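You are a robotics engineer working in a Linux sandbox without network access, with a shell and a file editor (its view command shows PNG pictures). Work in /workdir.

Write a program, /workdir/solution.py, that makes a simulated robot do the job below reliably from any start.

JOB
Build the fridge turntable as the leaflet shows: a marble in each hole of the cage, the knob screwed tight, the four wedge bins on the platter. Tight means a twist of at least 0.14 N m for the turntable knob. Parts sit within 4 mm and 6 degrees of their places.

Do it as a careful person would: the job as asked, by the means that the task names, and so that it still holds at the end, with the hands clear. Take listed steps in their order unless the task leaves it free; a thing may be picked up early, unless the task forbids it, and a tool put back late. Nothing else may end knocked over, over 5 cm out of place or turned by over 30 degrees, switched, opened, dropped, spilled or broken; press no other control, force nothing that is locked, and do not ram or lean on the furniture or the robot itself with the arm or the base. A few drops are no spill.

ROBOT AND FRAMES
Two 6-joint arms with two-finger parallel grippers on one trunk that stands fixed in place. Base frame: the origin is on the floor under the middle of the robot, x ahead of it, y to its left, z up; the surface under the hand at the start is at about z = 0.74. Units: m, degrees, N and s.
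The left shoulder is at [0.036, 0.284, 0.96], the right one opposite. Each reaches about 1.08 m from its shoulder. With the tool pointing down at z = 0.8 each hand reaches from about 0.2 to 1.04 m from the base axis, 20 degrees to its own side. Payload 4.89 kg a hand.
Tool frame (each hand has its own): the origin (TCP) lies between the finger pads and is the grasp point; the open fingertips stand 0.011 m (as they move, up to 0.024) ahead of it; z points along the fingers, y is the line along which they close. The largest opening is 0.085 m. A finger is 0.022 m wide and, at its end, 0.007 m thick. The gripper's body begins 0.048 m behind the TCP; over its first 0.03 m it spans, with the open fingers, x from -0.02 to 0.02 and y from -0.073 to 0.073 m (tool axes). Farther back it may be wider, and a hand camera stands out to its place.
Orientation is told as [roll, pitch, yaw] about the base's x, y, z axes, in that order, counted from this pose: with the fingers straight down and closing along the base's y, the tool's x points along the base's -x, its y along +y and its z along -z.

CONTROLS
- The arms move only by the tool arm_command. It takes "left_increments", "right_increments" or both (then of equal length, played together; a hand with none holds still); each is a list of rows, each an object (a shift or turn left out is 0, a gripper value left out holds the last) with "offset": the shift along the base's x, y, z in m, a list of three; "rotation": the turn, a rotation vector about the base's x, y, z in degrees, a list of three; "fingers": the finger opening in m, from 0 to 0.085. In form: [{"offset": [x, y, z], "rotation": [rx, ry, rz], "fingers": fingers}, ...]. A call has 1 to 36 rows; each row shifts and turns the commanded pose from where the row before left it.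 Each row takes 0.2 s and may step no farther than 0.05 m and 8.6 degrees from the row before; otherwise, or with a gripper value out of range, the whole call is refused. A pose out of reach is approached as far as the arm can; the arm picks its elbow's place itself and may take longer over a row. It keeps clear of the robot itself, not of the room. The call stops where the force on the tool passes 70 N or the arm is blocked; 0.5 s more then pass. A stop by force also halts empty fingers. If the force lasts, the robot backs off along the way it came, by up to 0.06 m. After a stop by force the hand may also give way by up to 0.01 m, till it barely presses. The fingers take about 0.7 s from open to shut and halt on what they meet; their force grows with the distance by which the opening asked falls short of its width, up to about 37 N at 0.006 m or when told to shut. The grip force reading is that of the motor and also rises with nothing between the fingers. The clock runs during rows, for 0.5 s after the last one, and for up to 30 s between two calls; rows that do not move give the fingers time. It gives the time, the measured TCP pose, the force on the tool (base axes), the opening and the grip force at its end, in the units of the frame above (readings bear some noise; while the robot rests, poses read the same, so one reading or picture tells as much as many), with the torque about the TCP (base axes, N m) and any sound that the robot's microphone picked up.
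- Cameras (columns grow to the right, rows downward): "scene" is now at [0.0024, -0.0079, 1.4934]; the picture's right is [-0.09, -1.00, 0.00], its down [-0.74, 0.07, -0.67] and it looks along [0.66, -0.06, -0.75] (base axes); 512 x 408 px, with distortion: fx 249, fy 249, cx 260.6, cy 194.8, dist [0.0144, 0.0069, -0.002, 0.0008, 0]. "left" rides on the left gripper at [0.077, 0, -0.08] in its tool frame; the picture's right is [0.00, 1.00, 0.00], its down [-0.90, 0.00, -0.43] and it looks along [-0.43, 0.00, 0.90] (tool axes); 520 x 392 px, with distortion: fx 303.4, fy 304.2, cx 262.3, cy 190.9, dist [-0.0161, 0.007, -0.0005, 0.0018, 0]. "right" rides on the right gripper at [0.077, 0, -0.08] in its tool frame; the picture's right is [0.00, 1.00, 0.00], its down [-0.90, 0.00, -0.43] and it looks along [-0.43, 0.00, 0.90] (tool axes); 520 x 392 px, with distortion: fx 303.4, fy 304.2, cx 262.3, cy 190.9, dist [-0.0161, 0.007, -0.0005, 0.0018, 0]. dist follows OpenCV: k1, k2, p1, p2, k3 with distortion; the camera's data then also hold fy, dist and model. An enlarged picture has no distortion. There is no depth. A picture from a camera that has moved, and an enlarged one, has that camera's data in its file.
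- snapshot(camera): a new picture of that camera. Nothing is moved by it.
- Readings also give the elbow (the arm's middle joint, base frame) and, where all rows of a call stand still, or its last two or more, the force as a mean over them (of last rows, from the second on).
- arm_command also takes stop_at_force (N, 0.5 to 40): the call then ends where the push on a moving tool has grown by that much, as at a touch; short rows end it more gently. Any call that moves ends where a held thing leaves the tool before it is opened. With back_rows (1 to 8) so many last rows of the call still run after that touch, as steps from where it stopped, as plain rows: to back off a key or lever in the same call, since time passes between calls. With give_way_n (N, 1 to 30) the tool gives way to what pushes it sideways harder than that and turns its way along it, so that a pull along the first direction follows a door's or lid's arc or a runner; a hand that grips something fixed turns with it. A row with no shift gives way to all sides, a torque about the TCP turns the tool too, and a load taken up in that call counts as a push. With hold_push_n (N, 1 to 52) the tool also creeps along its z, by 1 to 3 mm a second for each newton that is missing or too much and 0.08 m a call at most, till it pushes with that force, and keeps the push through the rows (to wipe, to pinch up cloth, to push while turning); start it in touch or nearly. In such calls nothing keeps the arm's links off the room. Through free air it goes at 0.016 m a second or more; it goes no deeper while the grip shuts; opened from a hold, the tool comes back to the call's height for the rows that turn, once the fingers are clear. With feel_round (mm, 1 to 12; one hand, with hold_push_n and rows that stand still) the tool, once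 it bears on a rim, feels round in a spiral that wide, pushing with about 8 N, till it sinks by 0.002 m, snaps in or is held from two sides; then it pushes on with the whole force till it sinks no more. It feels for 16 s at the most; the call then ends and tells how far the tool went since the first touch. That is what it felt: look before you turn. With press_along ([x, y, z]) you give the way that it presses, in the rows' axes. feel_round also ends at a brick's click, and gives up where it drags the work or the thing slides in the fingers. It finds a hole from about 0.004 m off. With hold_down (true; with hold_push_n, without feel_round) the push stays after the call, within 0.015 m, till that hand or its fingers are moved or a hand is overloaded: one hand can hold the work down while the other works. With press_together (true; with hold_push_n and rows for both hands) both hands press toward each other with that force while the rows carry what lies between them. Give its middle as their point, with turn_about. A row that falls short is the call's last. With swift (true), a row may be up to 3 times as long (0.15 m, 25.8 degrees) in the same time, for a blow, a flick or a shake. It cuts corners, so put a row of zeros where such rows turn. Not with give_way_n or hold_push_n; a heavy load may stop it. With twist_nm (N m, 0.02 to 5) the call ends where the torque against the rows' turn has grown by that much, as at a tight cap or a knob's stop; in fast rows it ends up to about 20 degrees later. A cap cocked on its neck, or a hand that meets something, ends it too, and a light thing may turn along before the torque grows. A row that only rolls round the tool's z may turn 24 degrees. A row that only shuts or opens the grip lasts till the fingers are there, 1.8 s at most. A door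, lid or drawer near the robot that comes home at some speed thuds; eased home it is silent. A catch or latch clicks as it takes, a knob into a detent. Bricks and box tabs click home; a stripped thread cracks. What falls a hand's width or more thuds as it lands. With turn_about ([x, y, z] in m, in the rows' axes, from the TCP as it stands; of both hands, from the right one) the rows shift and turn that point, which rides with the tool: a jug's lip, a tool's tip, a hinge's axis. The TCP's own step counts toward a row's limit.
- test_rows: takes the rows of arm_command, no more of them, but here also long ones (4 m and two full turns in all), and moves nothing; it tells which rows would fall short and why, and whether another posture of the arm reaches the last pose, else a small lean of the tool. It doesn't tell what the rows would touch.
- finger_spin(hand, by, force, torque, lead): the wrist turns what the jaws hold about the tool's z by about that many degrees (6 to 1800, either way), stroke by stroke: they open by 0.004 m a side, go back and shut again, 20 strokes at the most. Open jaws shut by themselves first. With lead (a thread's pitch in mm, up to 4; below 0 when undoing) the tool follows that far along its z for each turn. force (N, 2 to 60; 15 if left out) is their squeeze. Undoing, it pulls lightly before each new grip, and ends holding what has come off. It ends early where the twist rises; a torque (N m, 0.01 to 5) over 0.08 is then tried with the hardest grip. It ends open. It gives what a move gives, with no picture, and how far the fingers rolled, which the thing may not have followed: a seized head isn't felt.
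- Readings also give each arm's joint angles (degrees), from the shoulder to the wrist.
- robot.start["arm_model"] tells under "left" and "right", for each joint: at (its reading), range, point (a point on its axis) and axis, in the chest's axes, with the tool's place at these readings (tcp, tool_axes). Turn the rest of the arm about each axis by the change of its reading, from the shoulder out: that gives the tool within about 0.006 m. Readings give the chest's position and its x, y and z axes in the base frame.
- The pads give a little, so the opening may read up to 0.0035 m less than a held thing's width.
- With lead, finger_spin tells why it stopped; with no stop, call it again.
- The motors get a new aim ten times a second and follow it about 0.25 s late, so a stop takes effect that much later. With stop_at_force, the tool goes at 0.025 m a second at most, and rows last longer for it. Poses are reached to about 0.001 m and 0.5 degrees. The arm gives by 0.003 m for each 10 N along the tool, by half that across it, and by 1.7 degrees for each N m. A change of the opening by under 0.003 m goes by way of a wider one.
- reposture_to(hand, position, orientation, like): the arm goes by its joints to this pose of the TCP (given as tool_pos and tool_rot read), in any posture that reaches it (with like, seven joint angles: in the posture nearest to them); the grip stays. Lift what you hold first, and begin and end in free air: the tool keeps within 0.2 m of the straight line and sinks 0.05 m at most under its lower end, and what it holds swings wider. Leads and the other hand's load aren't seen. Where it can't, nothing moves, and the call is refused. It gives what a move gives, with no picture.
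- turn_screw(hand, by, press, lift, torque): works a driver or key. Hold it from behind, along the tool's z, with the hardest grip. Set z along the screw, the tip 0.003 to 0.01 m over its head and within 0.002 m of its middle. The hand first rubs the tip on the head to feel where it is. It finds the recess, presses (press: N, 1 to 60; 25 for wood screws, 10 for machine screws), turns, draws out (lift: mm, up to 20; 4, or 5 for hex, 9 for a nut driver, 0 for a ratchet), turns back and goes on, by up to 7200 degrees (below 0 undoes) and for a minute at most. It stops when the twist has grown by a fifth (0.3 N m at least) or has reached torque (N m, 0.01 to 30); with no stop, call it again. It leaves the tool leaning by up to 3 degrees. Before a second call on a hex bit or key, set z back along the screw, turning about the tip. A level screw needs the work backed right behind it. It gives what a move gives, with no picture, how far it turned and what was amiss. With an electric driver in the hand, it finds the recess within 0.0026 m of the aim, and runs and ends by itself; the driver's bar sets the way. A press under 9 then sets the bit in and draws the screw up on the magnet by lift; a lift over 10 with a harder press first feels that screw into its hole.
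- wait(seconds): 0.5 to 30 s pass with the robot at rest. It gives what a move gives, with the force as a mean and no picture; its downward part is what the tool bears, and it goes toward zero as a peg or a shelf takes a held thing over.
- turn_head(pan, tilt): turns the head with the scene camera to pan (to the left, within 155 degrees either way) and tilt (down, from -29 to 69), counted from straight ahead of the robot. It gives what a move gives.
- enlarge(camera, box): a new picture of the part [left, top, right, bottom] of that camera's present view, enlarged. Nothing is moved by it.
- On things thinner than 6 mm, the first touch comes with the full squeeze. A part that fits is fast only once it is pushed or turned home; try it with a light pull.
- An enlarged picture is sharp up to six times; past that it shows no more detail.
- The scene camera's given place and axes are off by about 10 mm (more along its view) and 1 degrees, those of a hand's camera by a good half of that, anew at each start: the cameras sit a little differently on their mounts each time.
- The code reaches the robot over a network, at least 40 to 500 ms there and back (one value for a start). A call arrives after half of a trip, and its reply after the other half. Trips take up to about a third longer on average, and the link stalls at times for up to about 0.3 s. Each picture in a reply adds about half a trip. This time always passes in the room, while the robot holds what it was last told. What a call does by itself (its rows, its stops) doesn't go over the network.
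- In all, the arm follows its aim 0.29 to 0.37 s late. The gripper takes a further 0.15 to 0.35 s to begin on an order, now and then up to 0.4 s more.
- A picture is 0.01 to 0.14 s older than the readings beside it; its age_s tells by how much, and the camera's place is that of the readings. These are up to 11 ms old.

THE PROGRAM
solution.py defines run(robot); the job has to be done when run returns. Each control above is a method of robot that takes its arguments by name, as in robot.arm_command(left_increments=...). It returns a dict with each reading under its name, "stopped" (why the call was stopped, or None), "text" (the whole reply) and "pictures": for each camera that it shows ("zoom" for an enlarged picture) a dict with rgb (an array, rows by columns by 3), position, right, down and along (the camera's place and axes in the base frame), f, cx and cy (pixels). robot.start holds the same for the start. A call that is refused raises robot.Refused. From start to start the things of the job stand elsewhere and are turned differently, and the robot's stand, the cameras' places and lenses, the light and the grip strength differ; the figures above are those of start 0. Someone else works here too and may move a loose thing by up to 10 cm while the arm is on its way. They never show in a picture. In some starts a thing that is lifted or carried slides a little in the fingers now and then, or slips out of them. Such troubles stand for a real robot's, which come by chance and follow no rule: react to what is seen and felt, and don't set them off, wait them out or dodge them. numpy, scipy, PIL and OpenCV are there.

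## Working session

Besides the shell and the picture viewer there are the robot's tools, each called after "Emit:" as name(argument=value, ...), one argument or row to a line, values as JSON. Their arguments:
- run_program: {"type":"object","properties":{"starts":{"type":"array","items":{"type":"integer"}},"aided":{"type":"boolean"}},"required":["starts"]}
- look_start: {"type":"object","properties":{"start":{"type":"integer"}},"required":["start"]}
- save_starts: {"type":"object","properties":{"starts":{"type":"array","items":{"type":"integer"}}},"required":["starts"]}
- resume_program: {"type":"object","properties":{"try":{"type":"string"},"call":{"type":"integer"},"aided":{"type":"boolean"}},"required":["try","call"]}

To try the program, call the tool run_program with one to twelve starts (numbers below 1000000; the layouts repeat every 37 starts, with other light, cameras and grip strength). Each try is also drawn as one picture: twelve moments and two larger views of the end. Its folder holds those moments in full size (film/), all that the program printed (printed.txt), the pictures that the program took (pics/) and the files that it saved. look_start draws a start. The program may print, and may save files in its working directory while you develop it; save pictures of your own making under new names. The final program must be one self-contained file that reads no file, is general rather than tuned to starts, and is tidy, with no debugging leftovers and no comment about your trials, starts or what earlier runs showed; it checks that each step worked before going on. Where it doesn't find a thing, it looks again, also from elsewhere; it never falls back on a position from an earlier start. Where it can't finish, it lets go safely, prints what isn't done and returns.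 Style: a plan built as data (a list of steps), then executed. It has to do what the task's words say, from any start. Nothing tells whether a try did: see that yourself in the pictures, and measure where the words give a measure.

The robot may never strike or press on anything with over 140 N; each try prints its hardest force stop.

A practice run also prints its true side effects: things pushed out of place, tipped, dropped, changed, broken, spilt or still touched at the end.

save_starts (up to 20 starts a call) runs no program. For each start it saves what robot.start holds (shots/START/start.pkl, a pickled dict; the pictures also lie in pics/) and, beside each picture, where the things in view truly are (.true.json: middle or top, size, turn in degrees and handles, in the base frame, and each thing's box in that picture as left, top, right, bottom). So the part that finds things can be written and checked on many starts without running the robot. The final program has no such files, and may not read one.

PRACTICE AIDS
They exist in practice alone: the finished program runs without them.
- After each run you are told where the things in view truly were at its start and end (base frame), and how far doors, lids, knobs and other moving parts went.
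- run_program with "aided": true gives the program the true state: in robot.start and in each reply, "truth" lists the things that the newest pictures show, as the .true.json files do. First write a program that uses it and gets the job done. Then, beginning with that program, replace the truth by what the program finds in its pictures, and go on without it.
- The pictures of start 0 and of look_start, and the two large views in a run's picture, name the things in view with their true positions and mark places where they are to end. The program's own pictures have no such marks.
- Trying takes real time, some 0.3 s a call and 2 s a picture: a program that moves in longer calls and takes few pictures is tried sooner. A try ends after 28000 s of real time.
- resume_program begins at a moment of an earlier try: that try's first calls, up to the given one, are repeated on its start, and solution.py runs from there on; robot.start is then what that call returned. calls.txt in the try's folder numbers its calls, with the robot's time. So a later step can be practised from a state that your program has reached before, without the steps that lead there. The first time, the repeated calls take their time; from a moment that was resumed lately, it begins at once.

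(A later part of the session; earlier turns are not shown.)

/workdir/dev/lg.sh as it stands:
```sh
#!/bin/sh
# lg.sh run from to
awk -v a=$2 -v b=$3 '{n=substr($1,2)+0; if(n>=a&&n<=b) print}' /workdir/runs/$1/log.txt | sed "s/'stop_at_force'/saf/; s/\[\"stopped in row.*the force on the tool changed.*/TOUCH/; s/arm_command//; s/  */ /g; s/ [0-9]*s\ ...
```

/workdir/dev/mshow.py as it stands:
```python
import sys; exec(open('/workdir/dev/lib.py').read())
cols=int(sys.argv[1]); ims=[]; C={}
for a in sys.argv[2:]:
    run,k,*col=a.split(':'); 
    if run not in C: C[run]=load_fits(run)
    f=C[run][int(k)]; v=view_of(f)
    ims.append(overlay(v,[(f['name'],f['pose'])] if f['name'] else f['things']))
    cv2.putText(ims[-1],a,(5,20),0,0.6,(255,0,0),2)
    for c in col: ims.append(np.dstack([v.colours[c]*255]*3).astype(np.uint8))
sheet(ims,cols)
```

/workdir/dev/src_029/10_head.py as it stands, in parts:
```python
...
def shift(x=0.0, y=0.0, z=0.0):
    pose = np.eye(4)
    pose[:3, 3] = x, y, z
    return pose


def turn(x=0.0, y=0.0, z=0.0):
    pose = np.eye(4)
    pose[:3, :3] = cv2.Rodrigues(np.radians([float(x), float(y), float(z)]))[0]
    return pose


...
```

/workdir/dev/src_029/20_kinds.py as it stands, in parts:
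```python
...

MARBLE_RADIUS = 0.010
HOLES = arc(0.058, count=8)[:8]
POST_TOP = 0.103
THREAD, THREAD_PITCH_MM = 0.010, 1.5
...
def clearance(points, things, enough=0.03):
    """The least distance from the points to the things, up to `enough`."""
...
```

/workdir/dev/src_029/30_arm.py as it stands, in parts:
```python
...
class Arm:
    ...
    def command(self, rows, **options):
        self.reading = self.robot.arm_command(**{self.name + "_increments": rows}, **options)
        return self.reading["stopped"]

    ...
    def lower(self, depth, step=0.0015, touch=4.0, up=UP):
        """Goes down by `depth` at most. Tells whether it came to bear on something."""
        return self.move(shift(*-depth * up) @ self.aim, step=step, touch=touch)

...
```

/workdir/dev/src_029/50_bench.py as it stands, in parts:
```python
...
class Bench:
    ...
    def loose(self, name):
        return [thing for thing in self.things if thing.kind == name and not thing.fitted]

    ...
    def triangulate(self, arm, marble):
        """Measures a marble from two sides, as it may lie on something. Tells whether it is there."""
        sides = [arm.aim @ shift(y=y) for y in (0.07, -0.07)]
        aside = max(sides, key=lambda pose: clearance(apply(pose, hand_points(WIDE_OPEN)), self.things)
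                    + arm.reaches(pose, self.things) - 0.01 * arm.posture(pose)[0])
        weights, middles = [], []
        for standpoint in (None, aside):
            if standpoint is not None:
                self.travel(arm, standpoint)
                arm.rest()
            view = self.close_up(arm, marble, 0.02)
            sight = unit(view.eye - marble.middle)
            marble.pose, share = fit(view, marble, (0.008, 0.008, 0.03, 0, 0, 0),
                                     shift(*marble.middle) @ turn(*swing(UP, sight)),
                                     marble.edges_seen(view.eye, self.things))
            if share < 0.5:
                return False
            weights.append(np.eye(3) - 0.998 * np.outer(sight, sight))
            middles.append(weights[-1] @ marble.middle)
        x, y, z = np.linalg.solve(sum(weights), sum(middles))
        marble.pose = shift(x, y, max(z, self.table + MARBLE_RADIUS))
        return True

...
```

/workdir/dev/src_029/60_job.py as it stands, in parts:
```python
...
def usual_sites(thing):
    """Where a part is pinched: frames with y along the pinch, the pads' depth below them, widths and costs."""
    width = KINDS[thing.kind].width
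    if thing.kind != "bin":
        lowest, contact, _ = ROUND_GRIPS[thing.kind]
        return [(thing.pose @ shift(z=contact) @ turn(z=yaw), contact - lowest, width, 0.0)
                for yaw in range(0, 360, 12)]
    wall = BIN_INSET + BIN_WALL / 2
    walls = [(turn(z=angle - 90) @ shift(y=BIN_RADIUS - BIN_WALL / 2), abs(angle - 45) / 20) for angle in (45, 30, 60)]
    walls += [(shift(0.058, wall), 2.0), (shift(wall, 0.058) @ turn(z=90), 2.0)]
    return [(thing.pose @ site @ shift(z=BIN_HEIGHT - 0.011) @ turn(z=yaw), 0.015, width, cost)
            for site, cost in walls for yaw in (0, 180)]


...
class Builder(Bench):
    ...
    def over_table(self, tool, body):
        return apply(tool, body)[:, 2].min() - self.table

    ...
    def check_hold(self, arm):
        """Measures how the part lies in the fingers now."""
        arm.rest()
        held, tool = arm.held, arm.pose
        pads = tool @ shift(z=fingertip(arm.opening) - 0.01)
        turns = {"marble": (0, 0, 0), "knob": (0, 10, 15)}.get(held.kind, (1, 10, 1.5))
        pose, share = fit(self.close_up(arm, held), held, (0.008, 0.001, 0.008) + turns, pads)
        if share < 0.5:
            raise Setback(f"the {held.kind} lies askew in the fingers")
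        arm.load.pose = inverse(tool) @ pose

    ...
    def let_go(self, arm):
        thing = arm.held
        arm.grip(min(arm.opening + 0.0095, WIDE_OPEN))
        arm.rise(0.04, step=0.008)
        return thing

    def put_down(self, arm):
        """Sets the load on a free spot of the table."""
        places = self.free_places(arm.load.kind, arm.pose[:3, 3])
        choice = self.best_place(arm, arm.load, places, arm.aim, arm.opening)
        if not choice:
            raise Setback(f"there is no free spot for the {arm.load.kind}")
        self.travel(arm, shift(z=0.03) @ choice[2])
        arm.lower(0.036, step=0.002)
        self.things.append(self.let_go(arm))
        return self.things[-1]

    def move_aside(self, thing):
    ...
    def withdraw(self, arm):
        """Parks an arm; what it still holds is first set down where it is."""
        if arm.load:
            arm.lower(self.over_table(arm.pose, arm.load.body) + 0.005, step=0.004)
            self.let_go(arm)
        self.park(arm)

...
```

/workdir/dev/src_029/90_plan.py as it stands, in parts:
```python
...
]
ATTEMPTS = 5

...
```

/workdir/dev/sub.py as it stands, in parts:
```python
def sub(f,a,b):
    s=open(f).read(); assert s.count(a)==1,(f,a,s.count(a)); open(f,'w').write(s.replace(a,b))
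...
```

```bash
cd /workdir; dev/lg.sh 029_start16 190 260 200 | cut -c1-220
```

```text
[190] fit#70 inspect/triangulate marble q 0.87 at [ 736.4 -211.7 740.8] moved [ 2.4 0.3 -8.7] tilt 0.0 yaw -0.0 col 0.97 
[193] fit#71 inspect/triangulate marble q 0.90 at [ 735.5 -211.1 745.6] moved [-0.9 0.6 4.8] tilt 0.0 yaw -0.0 col 0.87 
[193] take right marble [ 735.3 -211.8 749.6] lean 0 posture 0.596 78 open 0.036 gap 18.6
[196] fit#72 take/measure marble q 0.87 at [ 735.7 -211.7 749.6] moved [0.4 0.1 0. ] tilt 0.0 yaw 0.0 col 0.79 
[198] right {saf: 4.0} [0.7368, -0.212, 0.768] [-0.2, 0.0, 84.1] F [0.8, 0.6, 0.1] Tz -0.02 w 0.0365 []
[199] taken w 0.02
[202] fit#73 carry/check_hold marble q 0.90 at [ 637.6 -114.7 786.6] moved [-2.3 2.2 -2.5] tilt 0.3 yaw 80.6 col 0.74 
[203] fit#74 carry/follow_turntable base q 0.69 at [ 584.7 -100.4 791.1] moved [-0.1 1. 0. ] tilt 0.0 yaw -0.1 col 0.18 
[206] right {saf: 3} [0.6437, -0.1171, 0.7837] [-0.1, -0.3, 164.7] F [0.0, -0.1, -0.1] Tz 0.0 w 0.0199 []
[211] fit#75 is_seated/sits cage q 0.93 at [ 585. -101.3 758.6] moved [ 0.2 -0.9 0. ] tilt 0.0 yaw -15.3 col 0.80 
[211] fit#76 is_seated/sits cage q 0.93 at [ 585. -101.3 758.9] moved [-0. 0. 0.3] tilt 0.1 yaw -15.3 col 0.80 
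[211] marbles 5 [0.89, 0.0, 0.89, 0.0, 0.87, 0.85, 0.87, 0.0]
[211] ## done: marble 5 in the cage
[214] things pic 71 lea(964,-202) boa(746,-101) pla(546,136) bin(762,58) bin(476,-490) bin(654,358) kno(404,-110) mar(846,152) spa(608,-524) bin(742,-484) mar(728,-154) mar(820,-90)
[214] fit#78 fetch/inspect board q 0.93 at [ 746.4 -100.9 744.1] moved [ 0.2 -0.1 0. ] tilt 0.0 yaw 0.1 col 0.93 
[215] fit#79 inspect/triangulate marble q 0.95 at [ 727.3 -154.4 751.8] moved [-0.7 -0.4 2.2] tilt 0.0 yaw -0.0 col 0.96 
[218] fit#80 inspect/triangulate marble q 0.82 at [ 726.2 -154.1 754.4] moved [-1.1 0.4 2.6] tilt 0.0 yaw 0.0 col 0.89 
[218] ## setback: no hand can get at the marble
[221] fit#81 is_seated/sits cage q 0.94 at [ 584.7 -101.5 758.6] moved [-0.3 -0.1 0. ] tilt 0.0 yaw -15.2 col 0.80 
[221] fit#82 is_seated/sits cage q 0.94 at [ 584.7 -101.4 758.8] moved [0. 0. 0.3] tilt 0.1 yaw -15.2 col 0.80 
[221] marbles 5 [0.9, 0.0, 0.88, 0.0, 0.87, 0.85, 0.87, 0.0]
[224] fit#83 find_turntable/follow_turntable base q 0.97 at [ 584.6 -101.7 791.1] moved [-0.1 -0.3 0. ] tilt 0.0 yaw -0.0 col 0.06 
[227] fit#84 find_turntable/follow_turntable base q 0.96 at [ 584.8 -101.1 791.1] moved [0.1 0.6 0. ] tilt 0.0 yaw -0.1 col 0.02 
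[230] fit#85 is_seated/sits cage q 0.93 at [ 584.8 -101.5 758.6] moved [ 0. -0.3 0. ] tilt 0.0 yaw -15.2 col 0.80 
[230] fit#86 is_seated/sits cage q 0.93 at [ 584.8 -101.5 758.8] moved [0. 0. 0.2] tilt 0.1 yaw -15.2 col 0.80 
[230] marbles 5 [0.91, 0.0, 0.88, 0.0, 0.87, 0.85, 0.87, 0.0]
[233] things pic 78 lea(964,-202) boa(746,-101) pla(546,136) bin(476,-490) bin(654,358) kno(404,-110) spa(608,-524) bin(742,-484) bin(762,60) mar(726,-156) mar(820,-90) mar(846,152)
[234] fit#88 locate/measure marble q 0.90 at [ 726.6 -154.6 749.6] moved [0.6 1.4 0. ] tilt 0.0 yaw 0.0 col 0.97 
[235] fit#89 locate/measure marble q 0.65 at [821.5 -88.7 749.6] moved [1.5 1.3 0. ] tilt 0.0 yaw 0.0 col 0.88 
[235] patches marble pic 78 []
[243] things pic 82 lea(964,-202) boa(740,-100) pla(546,136) bin(762,58) bin(476,-490) bin(742,-480) bin(654,358) kno(404,-108) spa(606,-522) mar(846,152) mar(822,-90) mar(732,-156)
[246] things pic 88 lea(964,-202) boa(740,-100) pla(546,136) bin(762,58) bin(476,-490) bin(742,-480) bin(654,358) kno(404,-108) spa(606,-522) mar(846,152) mar(726,-154) mar(822,-88)
[246] fit#92 fetch/inspect board q 0.93 at [ 746.3 -100.9 744.1] moved [ 6.3 -0.9 0. ] tilt 0.0 yaw 0.1 col 0.92 
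[247] fit#93 inspect/triangulate marble q 0.95 at [ 727.1 -154.4 750.6] moved [ 1.1 -0.4 1. ] tilt 0.0 yaw -0.0 col 0.96 
[250] fit#94 inspect/triangulate marble q 0.83 at [ 726.5 -154.2 754.2] moved [-0.6 0.2 3.6] tilt 0.0 yaw -0.0 col 0.89 
[250] ## setback: no hand can get at the marble
[253] fit#95 is_seated/sits cage q 0.90 at [ 585. -101.2 758.6] moved [0.2 0.3 0. ] tilt 0.0 yaw -15.2 col 0.78 
[253] fit#96 is_seated/sits cage q 0.89 at [ 585. -101.2 758.7] moved [-0. -0. 0.1] tilt 0.0 yaw -15.3 col 0.78 
[253] marbles 5 [0.86, 0.0, 0.86, 0.0, 0.81, 0.82, 0.91, 0.0]
[256] fit#97 find_turntable/follow_turntable base q 0.90 at [ 584.8 -101.3 791.1] moved [-0.2 -0.1 0. ] tilt 0.0 yaw 0.0 col 0.04 
[259] fit#98 find_turntable/follow_turntable base q 0.95 at [ 584.8 -101.1 791.1] moved [0. 0.2 0. ] tilt 0.0 yaw -0.0 col 0.04 
```

```bash
cd /workdir && dev/lg.sh 029_start19 405 560 200 | grep -v "things pic" | cut -c1-180
```

```text
[406] fit#129 has_bins/sits bin q 0.88 at [771.9 -17.1 801.1] moved [-1.1 0.1 0. ] tilt 0.0 yaw -104.4 col 1.00 
[406] fit#130 has_bins/sits bin q 0.88 at [771.9 -17.1 801.1] moved [ 0.1 -0. -0. ] tilt 0.1 yaw -104.3 col 1.00 
[406] fit#131 attempt/has_bins platter q 0.87 at [733.4 48.9 794.9] moved [-1. -0.4 0. ] tilt 0.0 yaw -15.2 col 0.62 
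[406] ## done: bin 1 on the platter
[410] fit#133 inspect/measure bin q 0.99 at [ 847.5 -288.9 767.3] moved [-0.5 1.1 0.2] tilt 0.0 yaw -90.2 col 1.00 
[410] take right bin [ 847.5 -288.9 767.3] lean 0 posture 0.707 46 open 0.02 gap 30.0
[413] fit#134 take/measure bin q 0.87 at [ 848. -288.9 767.8] moved [0.5 0. 0.5] tilt 0.0 yaw -90.2 col 0.87 
[415] right {saf: 4.0} [0.8667, -0.309, 0.7927] [0.0, 0.2, 45.1] F [-0.2, 0.8, 0.5] Tz 0.06 w 0.0203 []
[416] taken w 0.004
[420] fit#135 carry/check_hold bin q 0.46 at [651.6 1.1 833.4] moved [ 0.3 -0.5 -3.1] tilt 5.1 yaw 164.0 col 0.81 
[420] ## setback: the bin lies askew in the fingers
[422] right {saf: 4.0} [0.4831, -0.0953, 0.7932] [0.0, -0.2, -75.1] F [0.7, 0.1, 1.5] Tz -0.04 w 0.0041 TOUCH
[427] fit#136 has_bins/sits bin q 0.87 at [771.9 -17. 801.1] moved [0.3 0.8 0. ] tilt 0.0 yaw -104.4 col 1.00 
[427] fit#137 has_bins/sits bin q 0.85 at [772.2 -17. 800.9] moved [ 0.3 0. -0.3] tilt 0.1 yaw -104.3 col 1.00 
[427] fit#138 attempt/has_bins platter q 0.88 at [733.6 49. 794.9] moved [0.2 0.1 0. ] tilt 0.0 yaw -15.2 col 0.63 
[430] fit#139 find_turntable/follow_turntable base q 0.71 at [735. 49.2 791.4] moved [ 0.6 -0.1 0. ] tilt 0.0 yaw -1.1 col 0.69 
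[433] fit#140 find_turntable/follow_turntable base q 0.91 at [734.6 49. 791.4] moved [-0.4 -0.2 0. ] tilt 0.0 yaw -0.5 col 0.67 
[436] fit#141 has_bins/sits bin q 0.88 at [771.8 -16.8 801.1] moved [-0.2 1.2 0. ] tilt 0.0 yaw -104.4 col 1.00 
[436] fit#142 has_bins/sits bin q 0.86 at [771.9 -16.8 800.9] moved [ 0.2 0. -0.2] tilt 0.0 yaw -104.4 col 1.00 
[436] fit#143 attempt/has_bins platter q 0.89 at [733.4 49.2 794.9] moved [-0.3 0.5 0. ] tilt 0.0 yaw -15.2 col 0.62 
[440] fit#145 locate/measure bin q 1.00 at [508.5 -92.2 767.4] moved [ 0.5 -0.2 0.3] tilt 0.0 yaw 153.3 col 1.00 
[440] patches bin pic 125 []
[452] fit#148 inspect/measure bin q 0.98 at [508.7 -92.2 767.1] moved [-1.3 -0.2 -0. ] tilt 0.0 yaw 153.3 col 1.00 
[452] take right bin [508.7 -92.2 767.1] lean 0 posture 0.420 86 open 0.02 gap 30.0
[455] fit#149 take/measure bin q 0.79 at [508.9 -91.6 766.9] moved [ 0.3 0.6 -0.2] tilt 0.0 yaw 153.5 col 0.79 
[457] right {saf: 4.0} [0.4836, -0.0996, 0.7917] [0.0, -0.2, 108.6] F [0.7, -0.4, -0.5] Tz 0.02 w 0.0199 []
[458] taken w 0.004
[461] fit#150 carry/check_hold bin q 0.88 at [650.5 2. 837.2] moved [-0.8 -0.3 0.3] tilt 0.3 yaw 165.8 col 0.82 
[465] right {saf: 4.0} [0.6445, -0.0026, 0.8253] [-0.2, -0.3, 119.0] F [-0.5, 0.4, -0.2] Tz -0.02 w 0.0043 TOUCH
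[470] fit#151 has_bins/sits bin q 0.88 at [666.8 9.4 801.1] moved [ 0.1 -1.5 0. ] tilt 0.0 yaw 164.6 col 0.99 
[470] fit#152 has_bins/sits bin q 0.86 at [667. 9.1 801.6] moved [ 0.2 -0.4 0.5] tilt 0.4 yaw 164.6 col 0.99 
[470] fit#153 has_bins/sits bin q 0.92 at [772.7 -17.6 801.1] moved [ 1.1 -0.1 0. ] tilt 0.0 yaw -104.2 col 0.95 
[470] fit#154 has_bins/sits bin q 0.97 at [772.9 -15.9 798.8] moved [ 0.2 1.7 -2.3] tilt 1.6 yaw -104.8 col 0.96 
[470] fit#155 attempt/has_bins platter q 0.85 at [734.1 48. 794.9] moved [ 0.6 -1.2 0. ] tilt 0.0 yaw -15.3 col 0.18 
[470] ## done: bin 2 on the platter
[475] fit#157 inspect/measure bin q 0.85 at [978.7 229.1 767.1] moved [-1.3 -0.9 -0.1] tilt 0.0 yaw -80.2 col 1.00 
[475] take left bin [978.7 229.1 767.1] lean 12 posture 0.769 11 open 0.02 gap 22.6
[478] fit#158 take/measure bin q 0.83 at [978.5 228.9 767.6] moved [-0.2 -0.2 0.6] tilt 0.0 yaw -80.3 col 0.98 
[481] left {saf: 4.0} [0.9726, 0.2776, 0.7953] [0.3, -11.8, 9.5] F [0.4, 0.9, 0.4] Tz 0.02 w 0.0199 []
[482] taken w 0.003
[485] fit#159 carry/check_hold bin q 0.90 at [816. 96.1 835.4] moved [ 1.3 1.9 -2. ] tilt 0.3 yaw -15.7 col 0.92 
[490] left {saf: 4.0} [0.7523, 0.0985, 0.8373] [0.4, -11.1, 74.6] F [-0.5, -0.5, 1.1] Tz -0.01 w 0.0026 TOUCH
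[496] left {saf: 4.0} [0.753, 0.0977, 0.8412] [0.6, -10.6, 74.6] F [0.4, 0.4, 0.8] Tz -0.03 w 0.003 TOUCH
[503] left {saf: 4.0} [0.7488, 0.1021, 0.8437] [0.7, -10.9, 74.5] F [1.0, -0.2, -0.2] Tz 0.06 w 0.0028 TOUCH
[510] left {saf: 4.0} [0.7553, 0.1014, 0.8402] [0.7, -12.1, 74.4] F [-0.5, -1.0, 0.1] Tz -0.02 w 0.0028 TOUCH
[513] left {saf: 4.0} [0.7507, 0.0994, 0.8381] [0.7, -10.9, 74.7] F [2.4, 1.7, -0.5] Tz 0.05 w 0.0032 TOUCH
[514] ## setback: the bin does not go down into its quarter
[517] left {saf: 4.0} [0.5145, 0.197, 0.8286] [1.1, -11.4, 149.9] F [-0.4, 0.0, 1.5] Tz 0.04 w 0.0032 TOUCH
[522] fit#160 has_bins/sits bin q 0.90 at [667.5 10.3 801.1] moved [0.1 0.4 0. ] tilt 0.0 yaw 165.5 col 1.00 
[522] fit#161 has_bins/sits bin q 0.93 at [667.9 10.1 800.4] moved [ 0.5 -0.2 -0.7] tilt 0.4 yaw 165.4 col 1.00 
[522] fit#162 has_bins/sits bin q 0.76 at [773.4 -16. 801.1] moved [1.3 2.7 0. ] tilt 0.0 yaw -104.4 col 0.89 
[522] fit#163 has_bins/sits bin q 0.75 at [773.2 -16.1 801.1] moved [-0.2 -0. -0. ] tilt 0.3 yaw -104.6 col 0.90 
[522] fit#164 attempt/has_bins platter q 0.85 at [734.1 50.6 794.9] moved [0. 2.6 0. ] tilt 0.0 yaw -14.3 col 0.51 
[525] fit#165 find_turntable/follow_turntable base q 0.78 at [734.6 48.3 791.4] moved [-0. -0.7 0. ] tilt 0.0 yaw -0.7 col 0.45 
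[528] fit#166 find_turntable/follow_turntable base q 0.91 at [734.6 48.7 791.4] moved [-0. 0.4 0. ] tilt 0.0 yaw -0.6 col 0.36 
[531] fit#167 has_bins/sits bin q 0.92 at [667.7 10. 801.1] moved [-0.2 -1.2 0. ] tilt 0.0 yaw 165.5 col 1.00 
[531] fit#168 has_bins/sits bin q 0.92 at [668.1 9.9 800.7] moved [ 0.4 -0.1 -0.5] tilt 0.4 yaw 165.4 col 1.00 
[531] fit#169 has_bins/sits bin q 0.69 at [773.9 -16.4 801.1] moved [ 0.7 -0.6 0. ] tilt 0.0 yaw -104.3 col 0.89 
[531] fit#170 has_bins/sits bin q 0.69 at [773.3 -16.2 801.6] moved [-0.6 0.2 0.4] tilt 0.3 yaw -104.5 col 0.89 
[531] fit#171 attempt/has_bins platter q 0.84 at [734.3 50.4 794.9] moved [0.3 0. 0. ] tilt 0.0 yaw -14.4 col 0.51 
[535] fit#173 locate/measure bin q 1.00 at [527. 244.5 767. ] moved [-1. 0.5 -0.1] tilt 0.0 yaw 66.2 col 1.00 
[535] patches bin pic 147 []
[547] fit#176 inspect/measure bin q 0.99 at [527.4 244.4 767.2] moved [-0.6 0.4 0. ] tilt 0.0 yaw 66.3 col 1.00 
[547] take left bin [527.4 244.4 767.2] lean 0 posture 0.371 23 open 0.02 gap 30.0
[550] fit#177 take/measure bin q 0.21 at [539.3 254.1 766.7] moved [11.9 9.7 -0.5] tilt 0.0 yaw 66.3 col 0.23 
[550] ## setback: the bin is no longer where it was seen
[553] fit#178 has_bins/sits bin q 0.87 at [667.3 10. 801.1] moved [-0.9 -1.2 0. ] tilt 0.0 yaw 165.4 col 1.00 
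[553] fit#179 has_bins/sits bin q 0.93 at [668.1 10.5 799.9] moved [ 0.8 0.6 -1.2] tilt 0.9 yaw 165.5 col 1.00 
[553] fit#180 has_bins/sits bin q 0.84 at [773.3 -16.4 801.1] moved [-0.2 -0.7 0. ] tilt 0.0 yaw -104.5 col 1.00 
[553] fit#181 has_bins/sits bin q 0.87 at [772.6 -16.6 801.7] moved [-0.7 -0.2 0.6] tilt 0.5 yaw -104.6 col 1.00 
[553] fit#182 attempt/has_bins platter q 0.87 at [734.3 49.9 794.9] moved [-0. -0.5 0. ] tilt 0.0 yaw -14.2 col 0.23 
[556] fit#183 find_turntable/follow_turntable base q 0.77 at [734.6 48.6 791.4] moved [ 0.1 -0.2 0. ] tilt 0.0 yaw -0.5 col 0.35 
[559] fit#184 find_turntable/follow_turntable base q 0.89 at [734.7 48.5 791.4] moved [ 0.1 -0. 0. ] tilt 0.0 yaw -0.5 col 0.30 
```

```bash
cd /workdir && python3 dev/mshow.py 3 029_start16:78 029_start16:79 029_start16:80 029_start19:135 029_start19:159 029_start19:150
```

```text
(no output)
```

View /workdir/view/a.png

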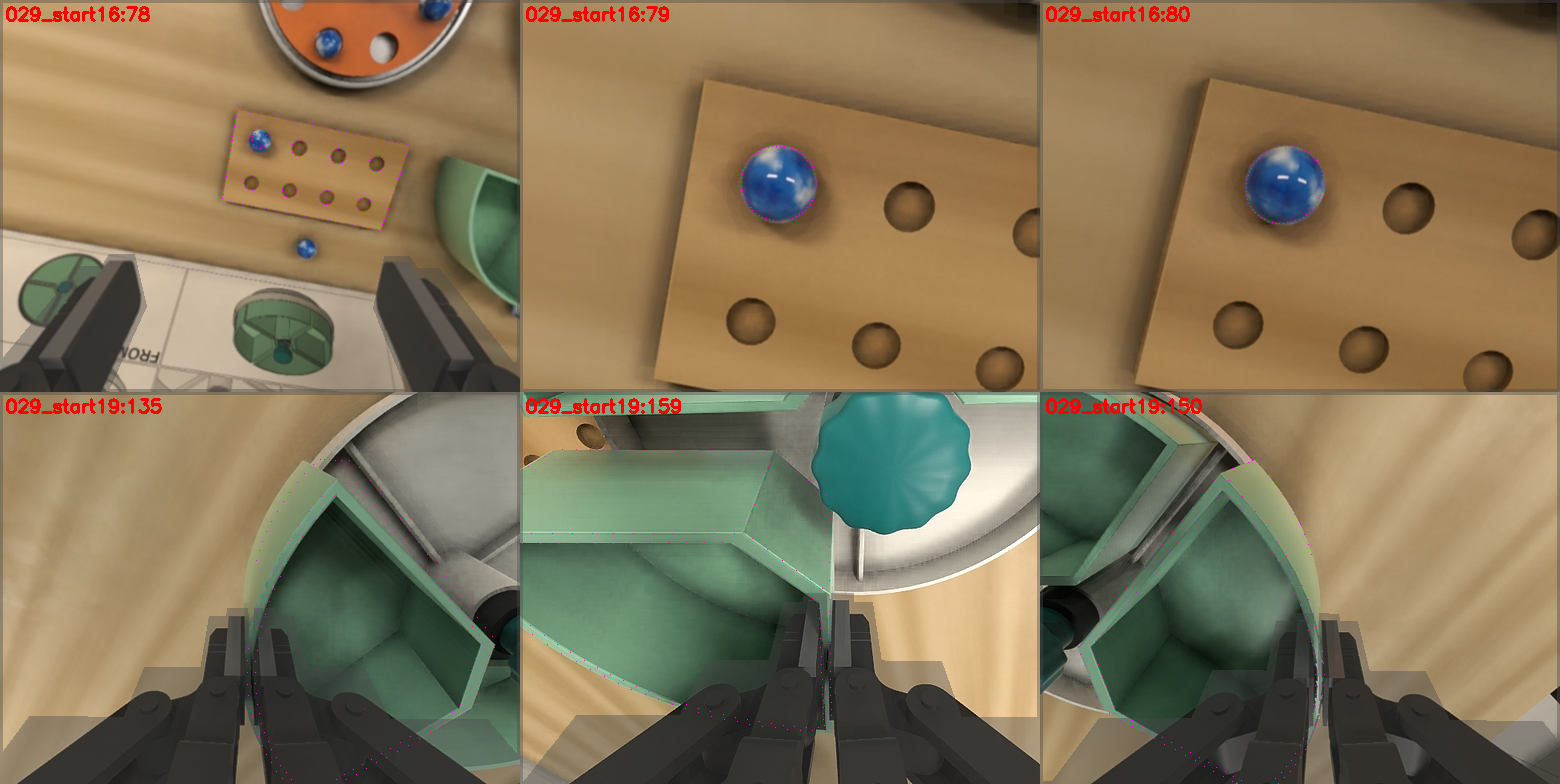

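```bash
cd /workdir && awk '{n=substr($1,2)+0; if(n>=481&&n<=519) print}' runs/029_start19/moves.txt | sed 's/arm_command//; s/J\[[^]]*\]//' | cut -c1-260; grep -h "taken w 0.003" runs/*/log.txt | wc -l; grep -l "taken w 0.003" runs/0[12]*/log.txt
```

```text
[481]  [0.9726, 0.2776, 0.7953] [0.3, -11.8, 9.5] w0.0199  []
[482]  [0.9726, 0.2777, 0.795] [0.2, -11.8, 9.5] w0.0027  []
[483]  [0.7684, 0.1097, 0.8651] [0.6, -11.5, 74.2] w0.0027  []
[484] wait [0.4387, -0.5812, 1.0806] [-0.1, -0.2, -19.9] w0.0844  []
[486]  [0.754, 0.0995, 0.8564] [1.1, -11.4, 74.2] w0.0027  []
[487]  [0.7536, 0.0999, 0.8555] [1.1, -11.4, 74.3] w0.0031  []
[488]  [0.7531, 0.1, 0.8554] [1.0, -11.5, 74.5] w0.0031  []
[489]  [0.7531, 0.1, 0.8552] [1.0, -11.6, 74.8] w0.0031  []
[490]  [0.7523, 0.0985, 0.8373] [0.4, -11.1, 74.6] w0.0026  ["stopped in row 15 (left hand): the force on the tool changed by as much as was asked; the commanded pose now lies on the row's line, as far along as the tool got"]
[491]  [0.7527, 0.1001, 0.8512] [1.2, -12.2, 74.5] w0.0026  []
[492]  [0.7551, 0.097, 0.8603] [0.7, -10.8, 74.8] w0.0026  []
[493]  [0.7552, 0.0974, 0.8589] [0.6, -10.6, 74.9] w0.0034  []
[494]  [0.755, 0.0979, 0.8564] [0.6, -10.6, 74.9] w0.0034  []
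[495]  [0.7544, 0.0984, 0.8558] [0.5, -10.7, 75.0] w0.0034  []
[496]  [0.753, 0.0977, 0.8412] [0.6, -10.6, 74.6] w0.003  ["stopped in row 11 (left hand): the force on the tool changed by as much as was asked; the commanded pose now lies on the row's line, as far along as the tool got"]
[497]  [0.7517, 0.0987, 0.8512] [1.2, -11.4, 74.6] w0.003  []
[498]  [0.7539, 0.1015, 0.8616] [0.7, -11.0, 74.5] w0.0036  []
[499]  [0.7535, 0.1022, 0.858] [0.6, -10.9, 74.6] w0.0036  []
[500]  [0.7534, 0.1021, 0.8571] [0.5, -10.8, 74.8] w0.0036  []
[501]  [0.7529, 0.1024, 0.8566] [0.4, -10.8, 75.0] w0.0036  []
[502]  [0.7489, 0.1015, 0.8513] [0.9, -11.0, 74.2] w0.0028  []
[503]  [0.7488, 0.1021, 0.8437] [0.7, -10.9, 74.5] w0.0028  ["stopped in row 9 (left hand): the force on the tool changed by as much as was asked; the commanded pose now lies on the row's line, as far along as the tool got"]
[504]  [0.7482, 0.1022, 0.8542] [0.8, -11.1, 74.4] w0.0028  []
[505]  [0.7544, 0.1005, 0.855] [1.0, -11.7, 74.4] w0.0028  []
[506]  [0.7543, 0.1006, 0.855] [1.0, -11.7, 74.4] w0.0028  []
[507]  [0.7561, 0.1016, 0.8551] [1.0, -11.7, 74.4] w0.0028  []
[508]  [0.755, 0.1005, 0.8552] [1.0, -11.7, 74.4] w0.0028  []
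[509]  [0.7551, 0.1014, 0.8557] [1.0, -11.7, 74.4] w0.0028  []
[510]  [0.7553, 0.1014, 0.8402] [0.7, -12.1, 74.4] w0.0028  ["stopped in row 14 (left hand): the force on the tool changed by as much as was asked; the commanded pose now lies on the row's line, as far along as the tool got"]
[511]  [0.7552, 0.101, 0.8551] [1.2, -11.4, 74.3] w0.0028  []
[512]  [0.7509, 0.099, 0.854] [1.1, -11.0, 74.3] w0.0028  []
[513]  [0.7507, 0.0994, 0.8381] [0.7, -10.9, 74.7] w0.0032  ["stopped in row 13 (left hand): the force on the tool changed by as much as was asked; the commanded pose now lies on the row's line, as far along as the tool got"]
[514]  [0.7502, 0.099, 0.8543] [1.3, -11.1, 74.7] w0.0028  []
[515]  [0.5173, 0.1974, 0.834] [1.4, -11.5, 148.9] w0.0028  []
[516]  [0.5145, 0.197, 0.8284] [0.9, -11.5, 150.0] w0.0032  []
[517]  [0.5145, 0.197, 0.8286] [1.1, -11.4, 149.9] w0.0032  ["stopped in row 3 (left hand): the force on the tool changed by as much as was asked; the commanded pose now lies on the row's line, as far along as the tool got"]
[518]  [0.5145, 0.1971, 0.8287] [1.6, -11.2, 149.8] w0.0128  []
[519]  [0.515, 0.1971, 0.8681] [1.6, -11.2, 149.8] w0.0128  []
7
runs/011_start2/log.txt
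runs/014_start39/log.txt
runs/022_start75/log.txt
runs/023_start76/log.txt
runs/025_start261/log.txt
runs/029_start19/log.txt
```

```bash
cd /workdir && for r in 011_start2 014_start39 022_start75 023_start76 025_start261; do for n in $(grep "taken w 0.003" runs/$r/log.txt | sed 's/^\[\([0-9]*\).*/\1/'); do echo == $r $n; grep -B4 "^\[$n .*taken w 0.003" runs/$r/log.txt | grep " take " | cut -c1-120; awk -v a=$n '{n=substr($1,2)+0; if(n>=a&&n<=a+9) print}' runs/$r/moves.txt | grep -v wait | sed 's/arm_command//; s/J\[[^]]*\]//' | cut -c1-90; done; done
```

```text
== 011_start2 485
[478 1024s]   take left bin [925.   79.5 767.5] lean 12 posture 0.760 11 open 0.02 gap 30.0
[485]  [0.926, 0.1286, 0.8152] [0.0, -12.1, 0.0] w0.0028  []
[486]  [0.7536, -0.0316, 0.8643] [0.3, -11.8, 87.8] w0.0028  []
[489]  [0.7404, -0.0434, 0.8551] [0.4, -11.4, 88.3] w0.0028  []
[490]  [0.7412, -0.0447, 0.8548] [0.4, -11.4, 88.3] w0.0028  []
[491]  [0.7407, -0.045, 0.8296] [0.3, -11.5, 88.3] w0.0028  ["stopped in row 19 (left hand
[492]  [0.7406, -0.045, 0.8292] [0.3, -11.5, 88.3] w0.0128  []
[493]  [0.7407, -0.0451, 0.8695] [0.3, -11.5, 88.3] w0.0128  []
[494]  [0.6307, -0.045, 1.0314] [0.1, -21.8, -28.5] w0.0846  []
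== 014_start39 502
[492 1050s]   take left bin [925.2  79.  767.6] lean 12 posture 0.760 10 open 0.02 gap 30.0
[502]  [0.9259, 0.1275, 0.8149] [-0.1, -12.0, -0.1] w0.0029  []
[503]  [0.7528, -0.0303, 0.8642] [0.2, -12.0, 90.0] w0.0029  []
[506]  [0.7402, -0.0411, 0.855] [0.6, -9.7, 89.8] w0.0029  []
[507]  [0.74, -0.042, 0.8547] [0.6, -9.7, 89.8] w0.0029  []
[508]  [0.7399, -0.0432, 0.8543] [0.6, -9.7, 89.8] w0.0029  []
[509]  [0.7396, -0.0438, 0.8299] [0.4, -9.8, 89.9] w0.0029  ["stopped in row 19 (left hand
[510]  [0.7397, -0.0438, 0.8299] [0.5, -9.8, 89.9] w0.013  []
[511]  [0.7402, -0.0435, 0.8701] [0.5, -9.7, 89.9] w0.013  []
== 022_start75 756
[749 1628s]   take left bin [992.5 216.  766.7] lean 12 posture 0.781 107 1.02 open 0.02 gap 18.3
[756]  [0.9444, 0.2028, 0.8145] [0.1, 12.2, 104.7] w0.003  []
[757]  [0.6773, 0.004, 0.9385] [0.8, 10.0, 8.8] w0.0  []
[760]  [0.677, 0.0034, 1.0091] [0.7, 10.0, 8.8] w0.0  []
[761]  [0.6183, 0.0136, 0.9929] [0.2, -24.2, -24.6] w0.0856  []
[764]  [0.6994, -0.0226, 1.0898] [0.2, 5.9, -24.5] w0.0856  []
== 023_start76 769
[763 1666s]   take left bin [925.8  78.3 767.2] lean 12 posture 0.761 11 1.01 open 0.02 gap 30.0
[769]  [0.9281, 0.1265, 0.7943] [-0.2, -12.0, 0.5] w0.0027  []
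[770]  [0.7872, 0.1656, 0.8323] [-0.4, -10.2, 21.1] w0.0  []
[773]  [0.7873, 0.1644, 0.9029] [-0.4, -10.2, 21.0] w0.0  []
[774]  [0.649, -0.054, 0.9945] [0.1, -23.9, -28.8] w0.085  []
[777]  [0.6773, -0.0638, 1.0908] [0.1, -4.2, -28.3] w0.085  []
== 023_start76 808
[801 1733s]   take left bin [882.   98.1 766.6] lean 0 posture 0.749 27 1.03 open 0.02 gap 30.0
[808]  [0.8698, 0.146, 0.7925] [-0.1, 0.4, 17.7] w0.0027  []
[809]  [0.7738, -0.0393, 0.8643] [0.0, 0.5, 70.8] w0.0027  []
[812]  [0.759, -0.0447, 0.8509] [0.5, 0.6, 70.8] w0.0027  []
[813]  [0.76, -0.0468, 0.8517] [0.6, 0.6, 70.8] w0.0027  []
[814]  [0.759, -0.0455, 0.8528] [0.5, 0.6, 70.8] w0.0027  []
[815]  [0.7587, -0.0464, 0.8522] [0.5, 0.6, 70.8] w0.0027  []
[816]  [0.7587, -0.0453, 0.8532] [0.5, 0.6, 70.8] w0.0027  []
[817]  [0.7577, -0.0461, 0.8541] [0.5, 0.6, 70.8] w0.0027  []
== 025_start261 497
[491 1150s]   take left bin [925.8  78.  767.1] lean 12 posture 0.761 11 open 0.02 gap 30.0
[497]  [0.9267, 0.1279, 0.7947] [0.1, -12.0, -0.2] w0.0028  []
[498]  [0.752, -0.0316, 0.8641] [0.1, -11.9, 90.5] w0.0028  []
[501]  [0.7398, -0.0443, 0.8531] [0.1, -11.9, 90.4] w0.0028  []
[502]  [0.7398, -0.0443, 0.8532] [0.1, -11.9, 90.4] w0.0028  []
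[503]  [0.7396, -0.0453, 0.8542] [0.1, -11.9, 90.4] w0.0028  []
[504]  [0.7396, -0.0453, 0.8543] [0.1, -11.9, 90.4] w0.0028  []
[505]  [0.7397, -0.044, 0.8284] [0.0, -12.0, 90.5] w0.0028  ["stopped in row 19 (left hand
[506]  [0.7397, -0.044, 0.8284] [0.0, -12.0, 90.5] w0.0125  []
```

```bash
cd /workdir/src && cat > /tmp/e.py <<'EOF'
exec(open('/workdir/dev/sub.py').read())
sub('60_job.py','''        return [(thing.pose @ shift(z=contact) @ turn(z=yaw), contact - lowest, width, 0.0)
                for yaw in range(0, 360, 12)]
''','''        depths = [(contact - lowest, 0.0)] + [(0.004, 6.0)] * (thing.kind == "marble")  # it may sit in a dimple
        return [(thing.pose @ shift(z=contact) @ turn(z=yaw), depth, width, cost)
                for yaw in range(0, 360, 12) for depth, cost in depths]
''')
sub('60_job.py','''{"marble": (0, 0, 0), "knob": (0, 10, 15)}''','''{"marble": (0, 0, 0), "knob": (0, 10, 15), "bin": (1, 10, 5)}''')
sub('60_job.py','''        arm.lower(0.036, step=0.002)
        self.things.append(self.let_go(arm))
        return self.things[-1]
''','''        self.things.append(self.set_down(arm))
        return self.things[-1]
''')
sub('60_job.py','''    def put_down(self, arm):
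''','''    def set_down(self, arm):
        """Lowers the load till it bears on something and lets go. A touch short of the table is tried harder."""
        for touch in (4, 8, 12):
            arm.lower(self.over_table(arm.pose, arm.load.body) + 0.006, step=0.002, touch=touch)
            if self.over_table(arm.pose, arm.load.body) < 0.01:
                break
        return self.let_go(arm)

    def put_down(self, arm):
''')
sub('60_job.py','''            arm.lower(self.over_table(arm.pose, arm.load.body) + 0.005, step=0.004)
            self.let_go(arm)
''','''            self.set_down(arm)
''')
sub('50_bench.py','''        marble.pose = shift(x, y, max(z, self.table + MARBLE_RADIUS))
''','''        on_board = clearance(np.array([(x, y, self.table + DIMPLE_LIFT)]), self.loose("board")) < 0
        marble.pose = shift(x, y, max(z, self.table + MARBLE_RADIUS + DIMPLE_LIFT * on_board))
''')
sub('20_kinds.py','''MARBLE_RADIUS = 0.010
''','''MARBLE_RADIUS = 0.010
DIMPLE_LIFT = 0.006     # how much higher a marble lies in a dimple of the board than on the table
''')
sub('90_plan.py','ATTEMPTS = 5','ATTEMPTS = 7')
EOF
python3 /tmp/e.py; cd ..; ./build.sh dev; cat dev/lib.py | head -40; ls dev; grep -h "take .* marble" runs/029_*/log.txt runs/025_*/log.txt| awk '{for(i=1;i<=NF;i++) if($i=="gap") print $(i+1)}' | sort -n | head -20 | tr '\n' ' '
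```

```text
1911 solution.py
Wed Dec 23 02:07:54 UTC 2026
import glob,pickle,time,sys
exec(''.join(open(f).read() for f in sorted(glob.glob('/workdir/src/*.py'))))
from PIL import Image
np.set_printoptions(precision=2,suppress=True,linewidth=170)
def overlay(view,items,s=1):
    im=cv2.resize(np.clip(view.rgb*(0.6+0.4*view.clear[...,None])+30*(1-view.clear[...,None]),0,255).astype(np.uint8),None,fx=s,fy=s,interpolation=cv2.INTER_CUBIC)
    for name,pose in items:
        pts=shown_edges(view,KINDS[name].edge_rows,pose)[0] if len(KINDS[name].edges) else KINDS[name].corners
        for q in view.project(apply(pose,pts)):
            q=((q+0.5)*s-0.5).round().astype(int)
            if 0<=q[0]<im.shape[1] and 0<=q[1]<im.shape[0]:
                if len(KINDS[name].edges): im[q[1],q[0]]=(255,0,255)
                else: cv2.circle(im,tuple(map(int,q)),2,(255,0,0),-1)
    return im
def sheet(ims,cols,out='view/a.png'):
    H=max(i.shape[0] for i in ims);W=max(i.shape[1] for i in ims)
    M=np.zeros((H*((len(ims)+cols-1)//cols),W*cols,3),np.uint8)
    for k,i in enumerate(ims): M[k//cols*H:k//cols*H+i.shape[0],k%cols*W:k%cols*W+i.shape[1]]=i
    Image.fromarray(M).save(out)
NAMES={'turntable base':'base','marble cage':'cage','marble':'marble','turntable platter':'platter','spacer':'spacer','wedge bin':'bin','turntable knob':'knob','marble board':'board','turntable leaflet':'leaflet'}
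import json,os
def load_fits(run):
    F=pickle.load(open(f'/workdir/runs/{run}/fits.pkl','rb'))
    files=sorted(f for f in glob.glob(f'/workdir/runs/{run}/pics/*.png'))
    files=[f for f in files if not os.path.basename(f).startswith('000_')]
    files.sort(key=lambda f:int(os.path.basename(f).split('_')[0]))
    for f in F: f['file']=files[f['ord']-1] if f['ord'] else None
    return F
def view_of(f):
    p=json.load(open(f['file'][:-4]+'.json')); p['rgb']=np.array(Image.open(f['file']).convert('RGB'))
    v=View(p,None,f['tone']); v.pose=f['cam']; v.clear=np.unpackbits(f['clear'])[:v.clear.size].reshape(v.clear.shape).copy(); v.truth=f.get('truth')
    return v
def true_err(f,pose):
    name=f['name']; c=KINDS[name].corners; m=apply(pose,(c.min(0)+c.max(0))/2)
    T=[t for t in f.get('truth') or [] if NAMES.get(t['name'])==name]
    if not T: return None
    t=min(T,key=lambda t:np.linalg.norm(t['centre']-m)); return (m-t['centre'])*1000
def refit(f,v=None): return fit(v or view_of(f),Thing(f['name'],f['guess']),f['spans'],f['frame'],f.get('rows'))
binfit.py
binpar.py
cal0.py
collect.py
cols.py
debug.py
drops.py
events.py
inject.py
lay.py
lg.sh
lib.py
meas.py
mini.py
mkresume.py
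mont.py
mshow.py
proto.py
refit.py
res.py
reshow.py
shotprep.py
show.py
slides.py
solution_014_dev.py
src_014
src_015
src_022
src_025
src_029
sub.py
syn.py
t1.py
t10.py
t11.py
t12.py
t13.py
t14.py
t15.py
t16.py
t2.py
t3.py
t4.py
t5.py
t6.py
t7.py
t8.py
t9.py
tones.py
2.4 2.5 2.8 3.0 3.1 3.5 3.7 3.8 3.9 3.9 4.1 4.2 4.4 4.6 4.6 4.7 6.1 8.5 9.8 10.2 
```

```bash
cd /workdir && sed -i 's/\[(0.004, 6.0)\]/[(0.004, 2.3)]/' src/60_job.py && ./build.sh dev
```

```text
1911 solution.py
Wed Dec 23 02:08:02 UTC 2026
```

Emit:
run_program(
  starts=[16,19,53,56],
)

```text
start 16: the program ran to its end; ended at 1223 s after 491 calls; force stops 0; side effects: none; picture: runs/030_start16/film.png
truly, at the start (base frame, m): turntable base middle [0.585, -0.1, 0.792], turned -90.0 degrees; marble cage middle [0.554, -0.303, 0.749], turned -28.0 degrees; marble middle [0.727, -0.154, 0.756], turned 61.0 degrees; marble middle [0.736, -0.211, 0.75], turned -85.0 degrees; marble middle [0.801, -0.303, 0.75], turned -116.0 degrees; marble middle [0.752, -0.313, 0.75], turned -161.0 degrees; marble middle [0.847, 0.153, 0.75], turned -38.0 degrees; marble middle [0.808, -0.246, 0.75], turned -126.0 degrees; marble middle [0.756, -0.26, 0.75], turned -150.0 degrees; turntable platter middle [0.547, 0.138, 0.765], turned 106.0 degrees; spacer middle [0.608, -0.524, 0.746], turned 123.0 degrees; wedge bin middle [0.479, -0.49, 0.767], turned 69.0 degrees; wedge bin middle [0.743, -0.48, 0.767], turned 172.0 degrees; wedge bin middle [0.764, 0.06, 0.767], turned -97.0 degrees; wedge bin middle [0.653, 0.36, 0.767], turned 100.0 degrees; turntable knob middle [0.406, -0.108, 0.755], turned 74.0 degrees
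truly, at the end (base frame, m): turntable platter middle [0.585, -0.1, 0.795], turned 88.0 degrees; spacer middle [0.585, -0.1, 0.826], turned 166.0 degrees; wedge bin middle [0.639, -0.157, 0.801], turned -92.0 degrees; wedge bin middle [0.53, -0.153, 0.801], turned 178.0 degrees; wedge bin middle [0.531, -0.045, 0.801], turned 88.0 degrees; wedge bin middle [0.644, -0.047, 0.801], turned -3.0 degrees; turntable knob middle [0.585, -0.1, 0.848], turned -143.0 degrees
 | pics 134 cpu 174

start 19: the program ran to its end; ended at 1188 s after 485 calls; force stops 0; side effects: none; picture: runs/030_start19/film.png
truly, at the start (base frame, m): turntable base middle [0.735, 0.05, 0.792], turned -90.0 degrees; marble cage middle [0.72, -0.15, 0.749], turned -90.0 degrees; marble middle [0.838, -0.065, 0.75], turned 14.0 degrees; marble middle [0.843, -0.149, 0.75], turned -137.0 degrees; marble middle [0.593, 0.074, 0.75], turned -145.0 degrees; marble middle [0.891, -0.171, 0.75], turned 28.0 degrees; marble middle [0.959, -0.205, 0.75], turned 131.0 degrees; marble middle [0.771, -0.052, 0.75], turned 53.0 degrees; marble middle [0.963, -0.09, 0.75], turned -161.0 degrees; marble middle [0.911, -0.057, 0.75], turned 52.0 degrees; turntable platter middle [0.587, 0.301, 0.765], turned 98.0 degrees; spacer middle [0.943, -0.309, 0.746], turned 56.0 degrees; wedge bin middle [0.644, -0.329, 0.767], turned 109.0 degrees; wedge bin middle [0.848, -0.288, 0.767], turned -90.0 degrees; wedge bin middle [0.979, 0.229, 0.767], turned -81.0 degrees; wedge bin middle [0.938, 0.412, 0.767], turned 159.0 degrees
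truly, at the end (base frame, m): turntable platter middle [0.735, 0.05, 0.795], turned 79.0 degrees; spacer middle [0.735, 0.05, 0.826], turned 97.0 degrees; wedge bin middle [0.778, -0.014, 0.801], turned -100.0 degrees; wedge bin middle [0.67, 0.007, 0.801], turned 169.0 degrees; wedge bin middle [0.799, 0.09, 0.801], turned -11.0 degrees; wedge bin middle [0.692, 0.112, 0.801], turned 78.0 degrees; turntable knob middle [0.735, 0.05, 0.848], turned -45.0 degrees
 | pics 131 cpu 144

start 53: the program ran to its end; ended at 1183 s after 503 calls; force stops 0; side effects: none; picture: runs/030_start53/film.png
truly, at the start (base frame, m): turntable base middle [0.585, -0.1, 0.792], turned -90.0 degrees; marble cage middle [0.554, -0.303, 0.749], turned -28.0 degrees; marble middle [0.727, -0.154, 0.756], turned 61.0 degrees; marble middle [0.736, -0.211, 0.75], turned -85.0 degrees; marble middle [0.801, -0.303, 0.75], turned -116.0 degrees; marble middle [0.752, -0.313, 0.75], turned -161.0 degrees; marble middle [0.847, 0.153, 0.75], turned -38.0 degrees; marble middle [0.808, -0.246, 0.75], turned -126.0 degrees; marble middle [0.822, -0.088, 0.75], turned 140.0 degrees; marble middle [0.756, -0.26, 0.75], turned -150.0 degrees; turntable platter middle [0.547, 0.138, 0.765], turned 106.0 degrees; spacer middle [0.608, -0.524, 0.746], turned 123.0 degrees; wedge bin middle [0.479, -0.49, 0.767], turned 69.0 degrees; wedge bin middle [0.743, -0.48, 0.767], turned 172.0 degrees; wedge bin middle [0.764, 0.06, 0.767], turned -97.0 degrees; wedge bin middle [0.653, 0.36, 0.767], turned 100.0 degrees
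truly, at the end (base frame, m): turntable platter middle [0.586, -0.1, 0.795], turned 89.0 degrees; spacer middle [0.585, -0.1, 0.826], turned 166.0 degrees; wedge bin middle [0.638, -0.155, 0.801], turned -92.0 degrees; wedge bin middle [0.529, -0.152, 0.801], turned 178.0 degrees; wedge bin middle [0.535, -0.044, 0.801], turned 89.0 degrees; wedge bin middle [0.641, -0.046, 0.801], turned -1.0 degrees; turntable knob middle [0.585, -0.1, 0.848], turned -142.0 degrees
[390] setback: the bin is no longer where it was seen | pics 150 cpu 175

start 56: the program ran to its end; ended at 1168 s after 471 calls; force stops 0; side effects: none; picture: runs/030_start56/film.png
truly, at the start (base frame, m): turntable base middle [0.735, 0.05, 0.792], turned -90.0 degrees; marble cage middle [0.72, -0.15, 0.749], turned -90.0 degrees; marble middle [0.838, -0.065, 0.75], turned 14.0 degrees; marble middle [0.843, -0.149, 0.75], turned -137.0 degrees; marble middle [0.593, 0.074, 0.75], turned -145.0 degrees; marble middle [0.891, -0.171, 0.75], turned 28.0 degrees; marble middle [0.959, -0.205, 0.75], turned 131.0 degrees; marble middle [0.771, -0.052, 0.75], turned 53.0 degrees; marble middle [0.963, -0.09, 0.75], turned -161.0 degrees; marble middle [0.911, -0.057, 0.75], turned 52.0 degrees; turntable platter middle [0.587, 0.301, 0.765], turned 98.0 degrees; spacer middle [0.943, -0.309, 0.746], turned 56.0 degrees; wedge bin middle [0.644, -0.329, 0.767], turned 109.0 degrees; wedge bin middle [0.848, -0.288, 0.767], turned -90.0 degrees; wedge bin middle [0.979, 0.229, 0.767], turned -81.0 degrees; wedge bin middle [0.938, 0.412, 0.767], turned 159.0 degrees
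truly, at the end (base frame, m): turntable platter middle [0.734, 0.049, 0.795], turned 74.0 degrees; spacer middle [0.734, 0.049, 0.826], turned 85.0 degrees; wedge bin middle [0.771, -0.018, 0.801], turned -105.0 degrees; wedge bin middle [0.667, 0.012, 0.801], turned 164.0 degrees; wedge bin middle [0.8, 0.086, 0.801], turned -15.0 degrees; wedge bin middle [0.698, 0.116, 0.801], turned 73.0 degrees; turntable knob middle [0.735, 0.05, 0.848], turned -49.0 degrees
 | pics 131 cpu 147
```

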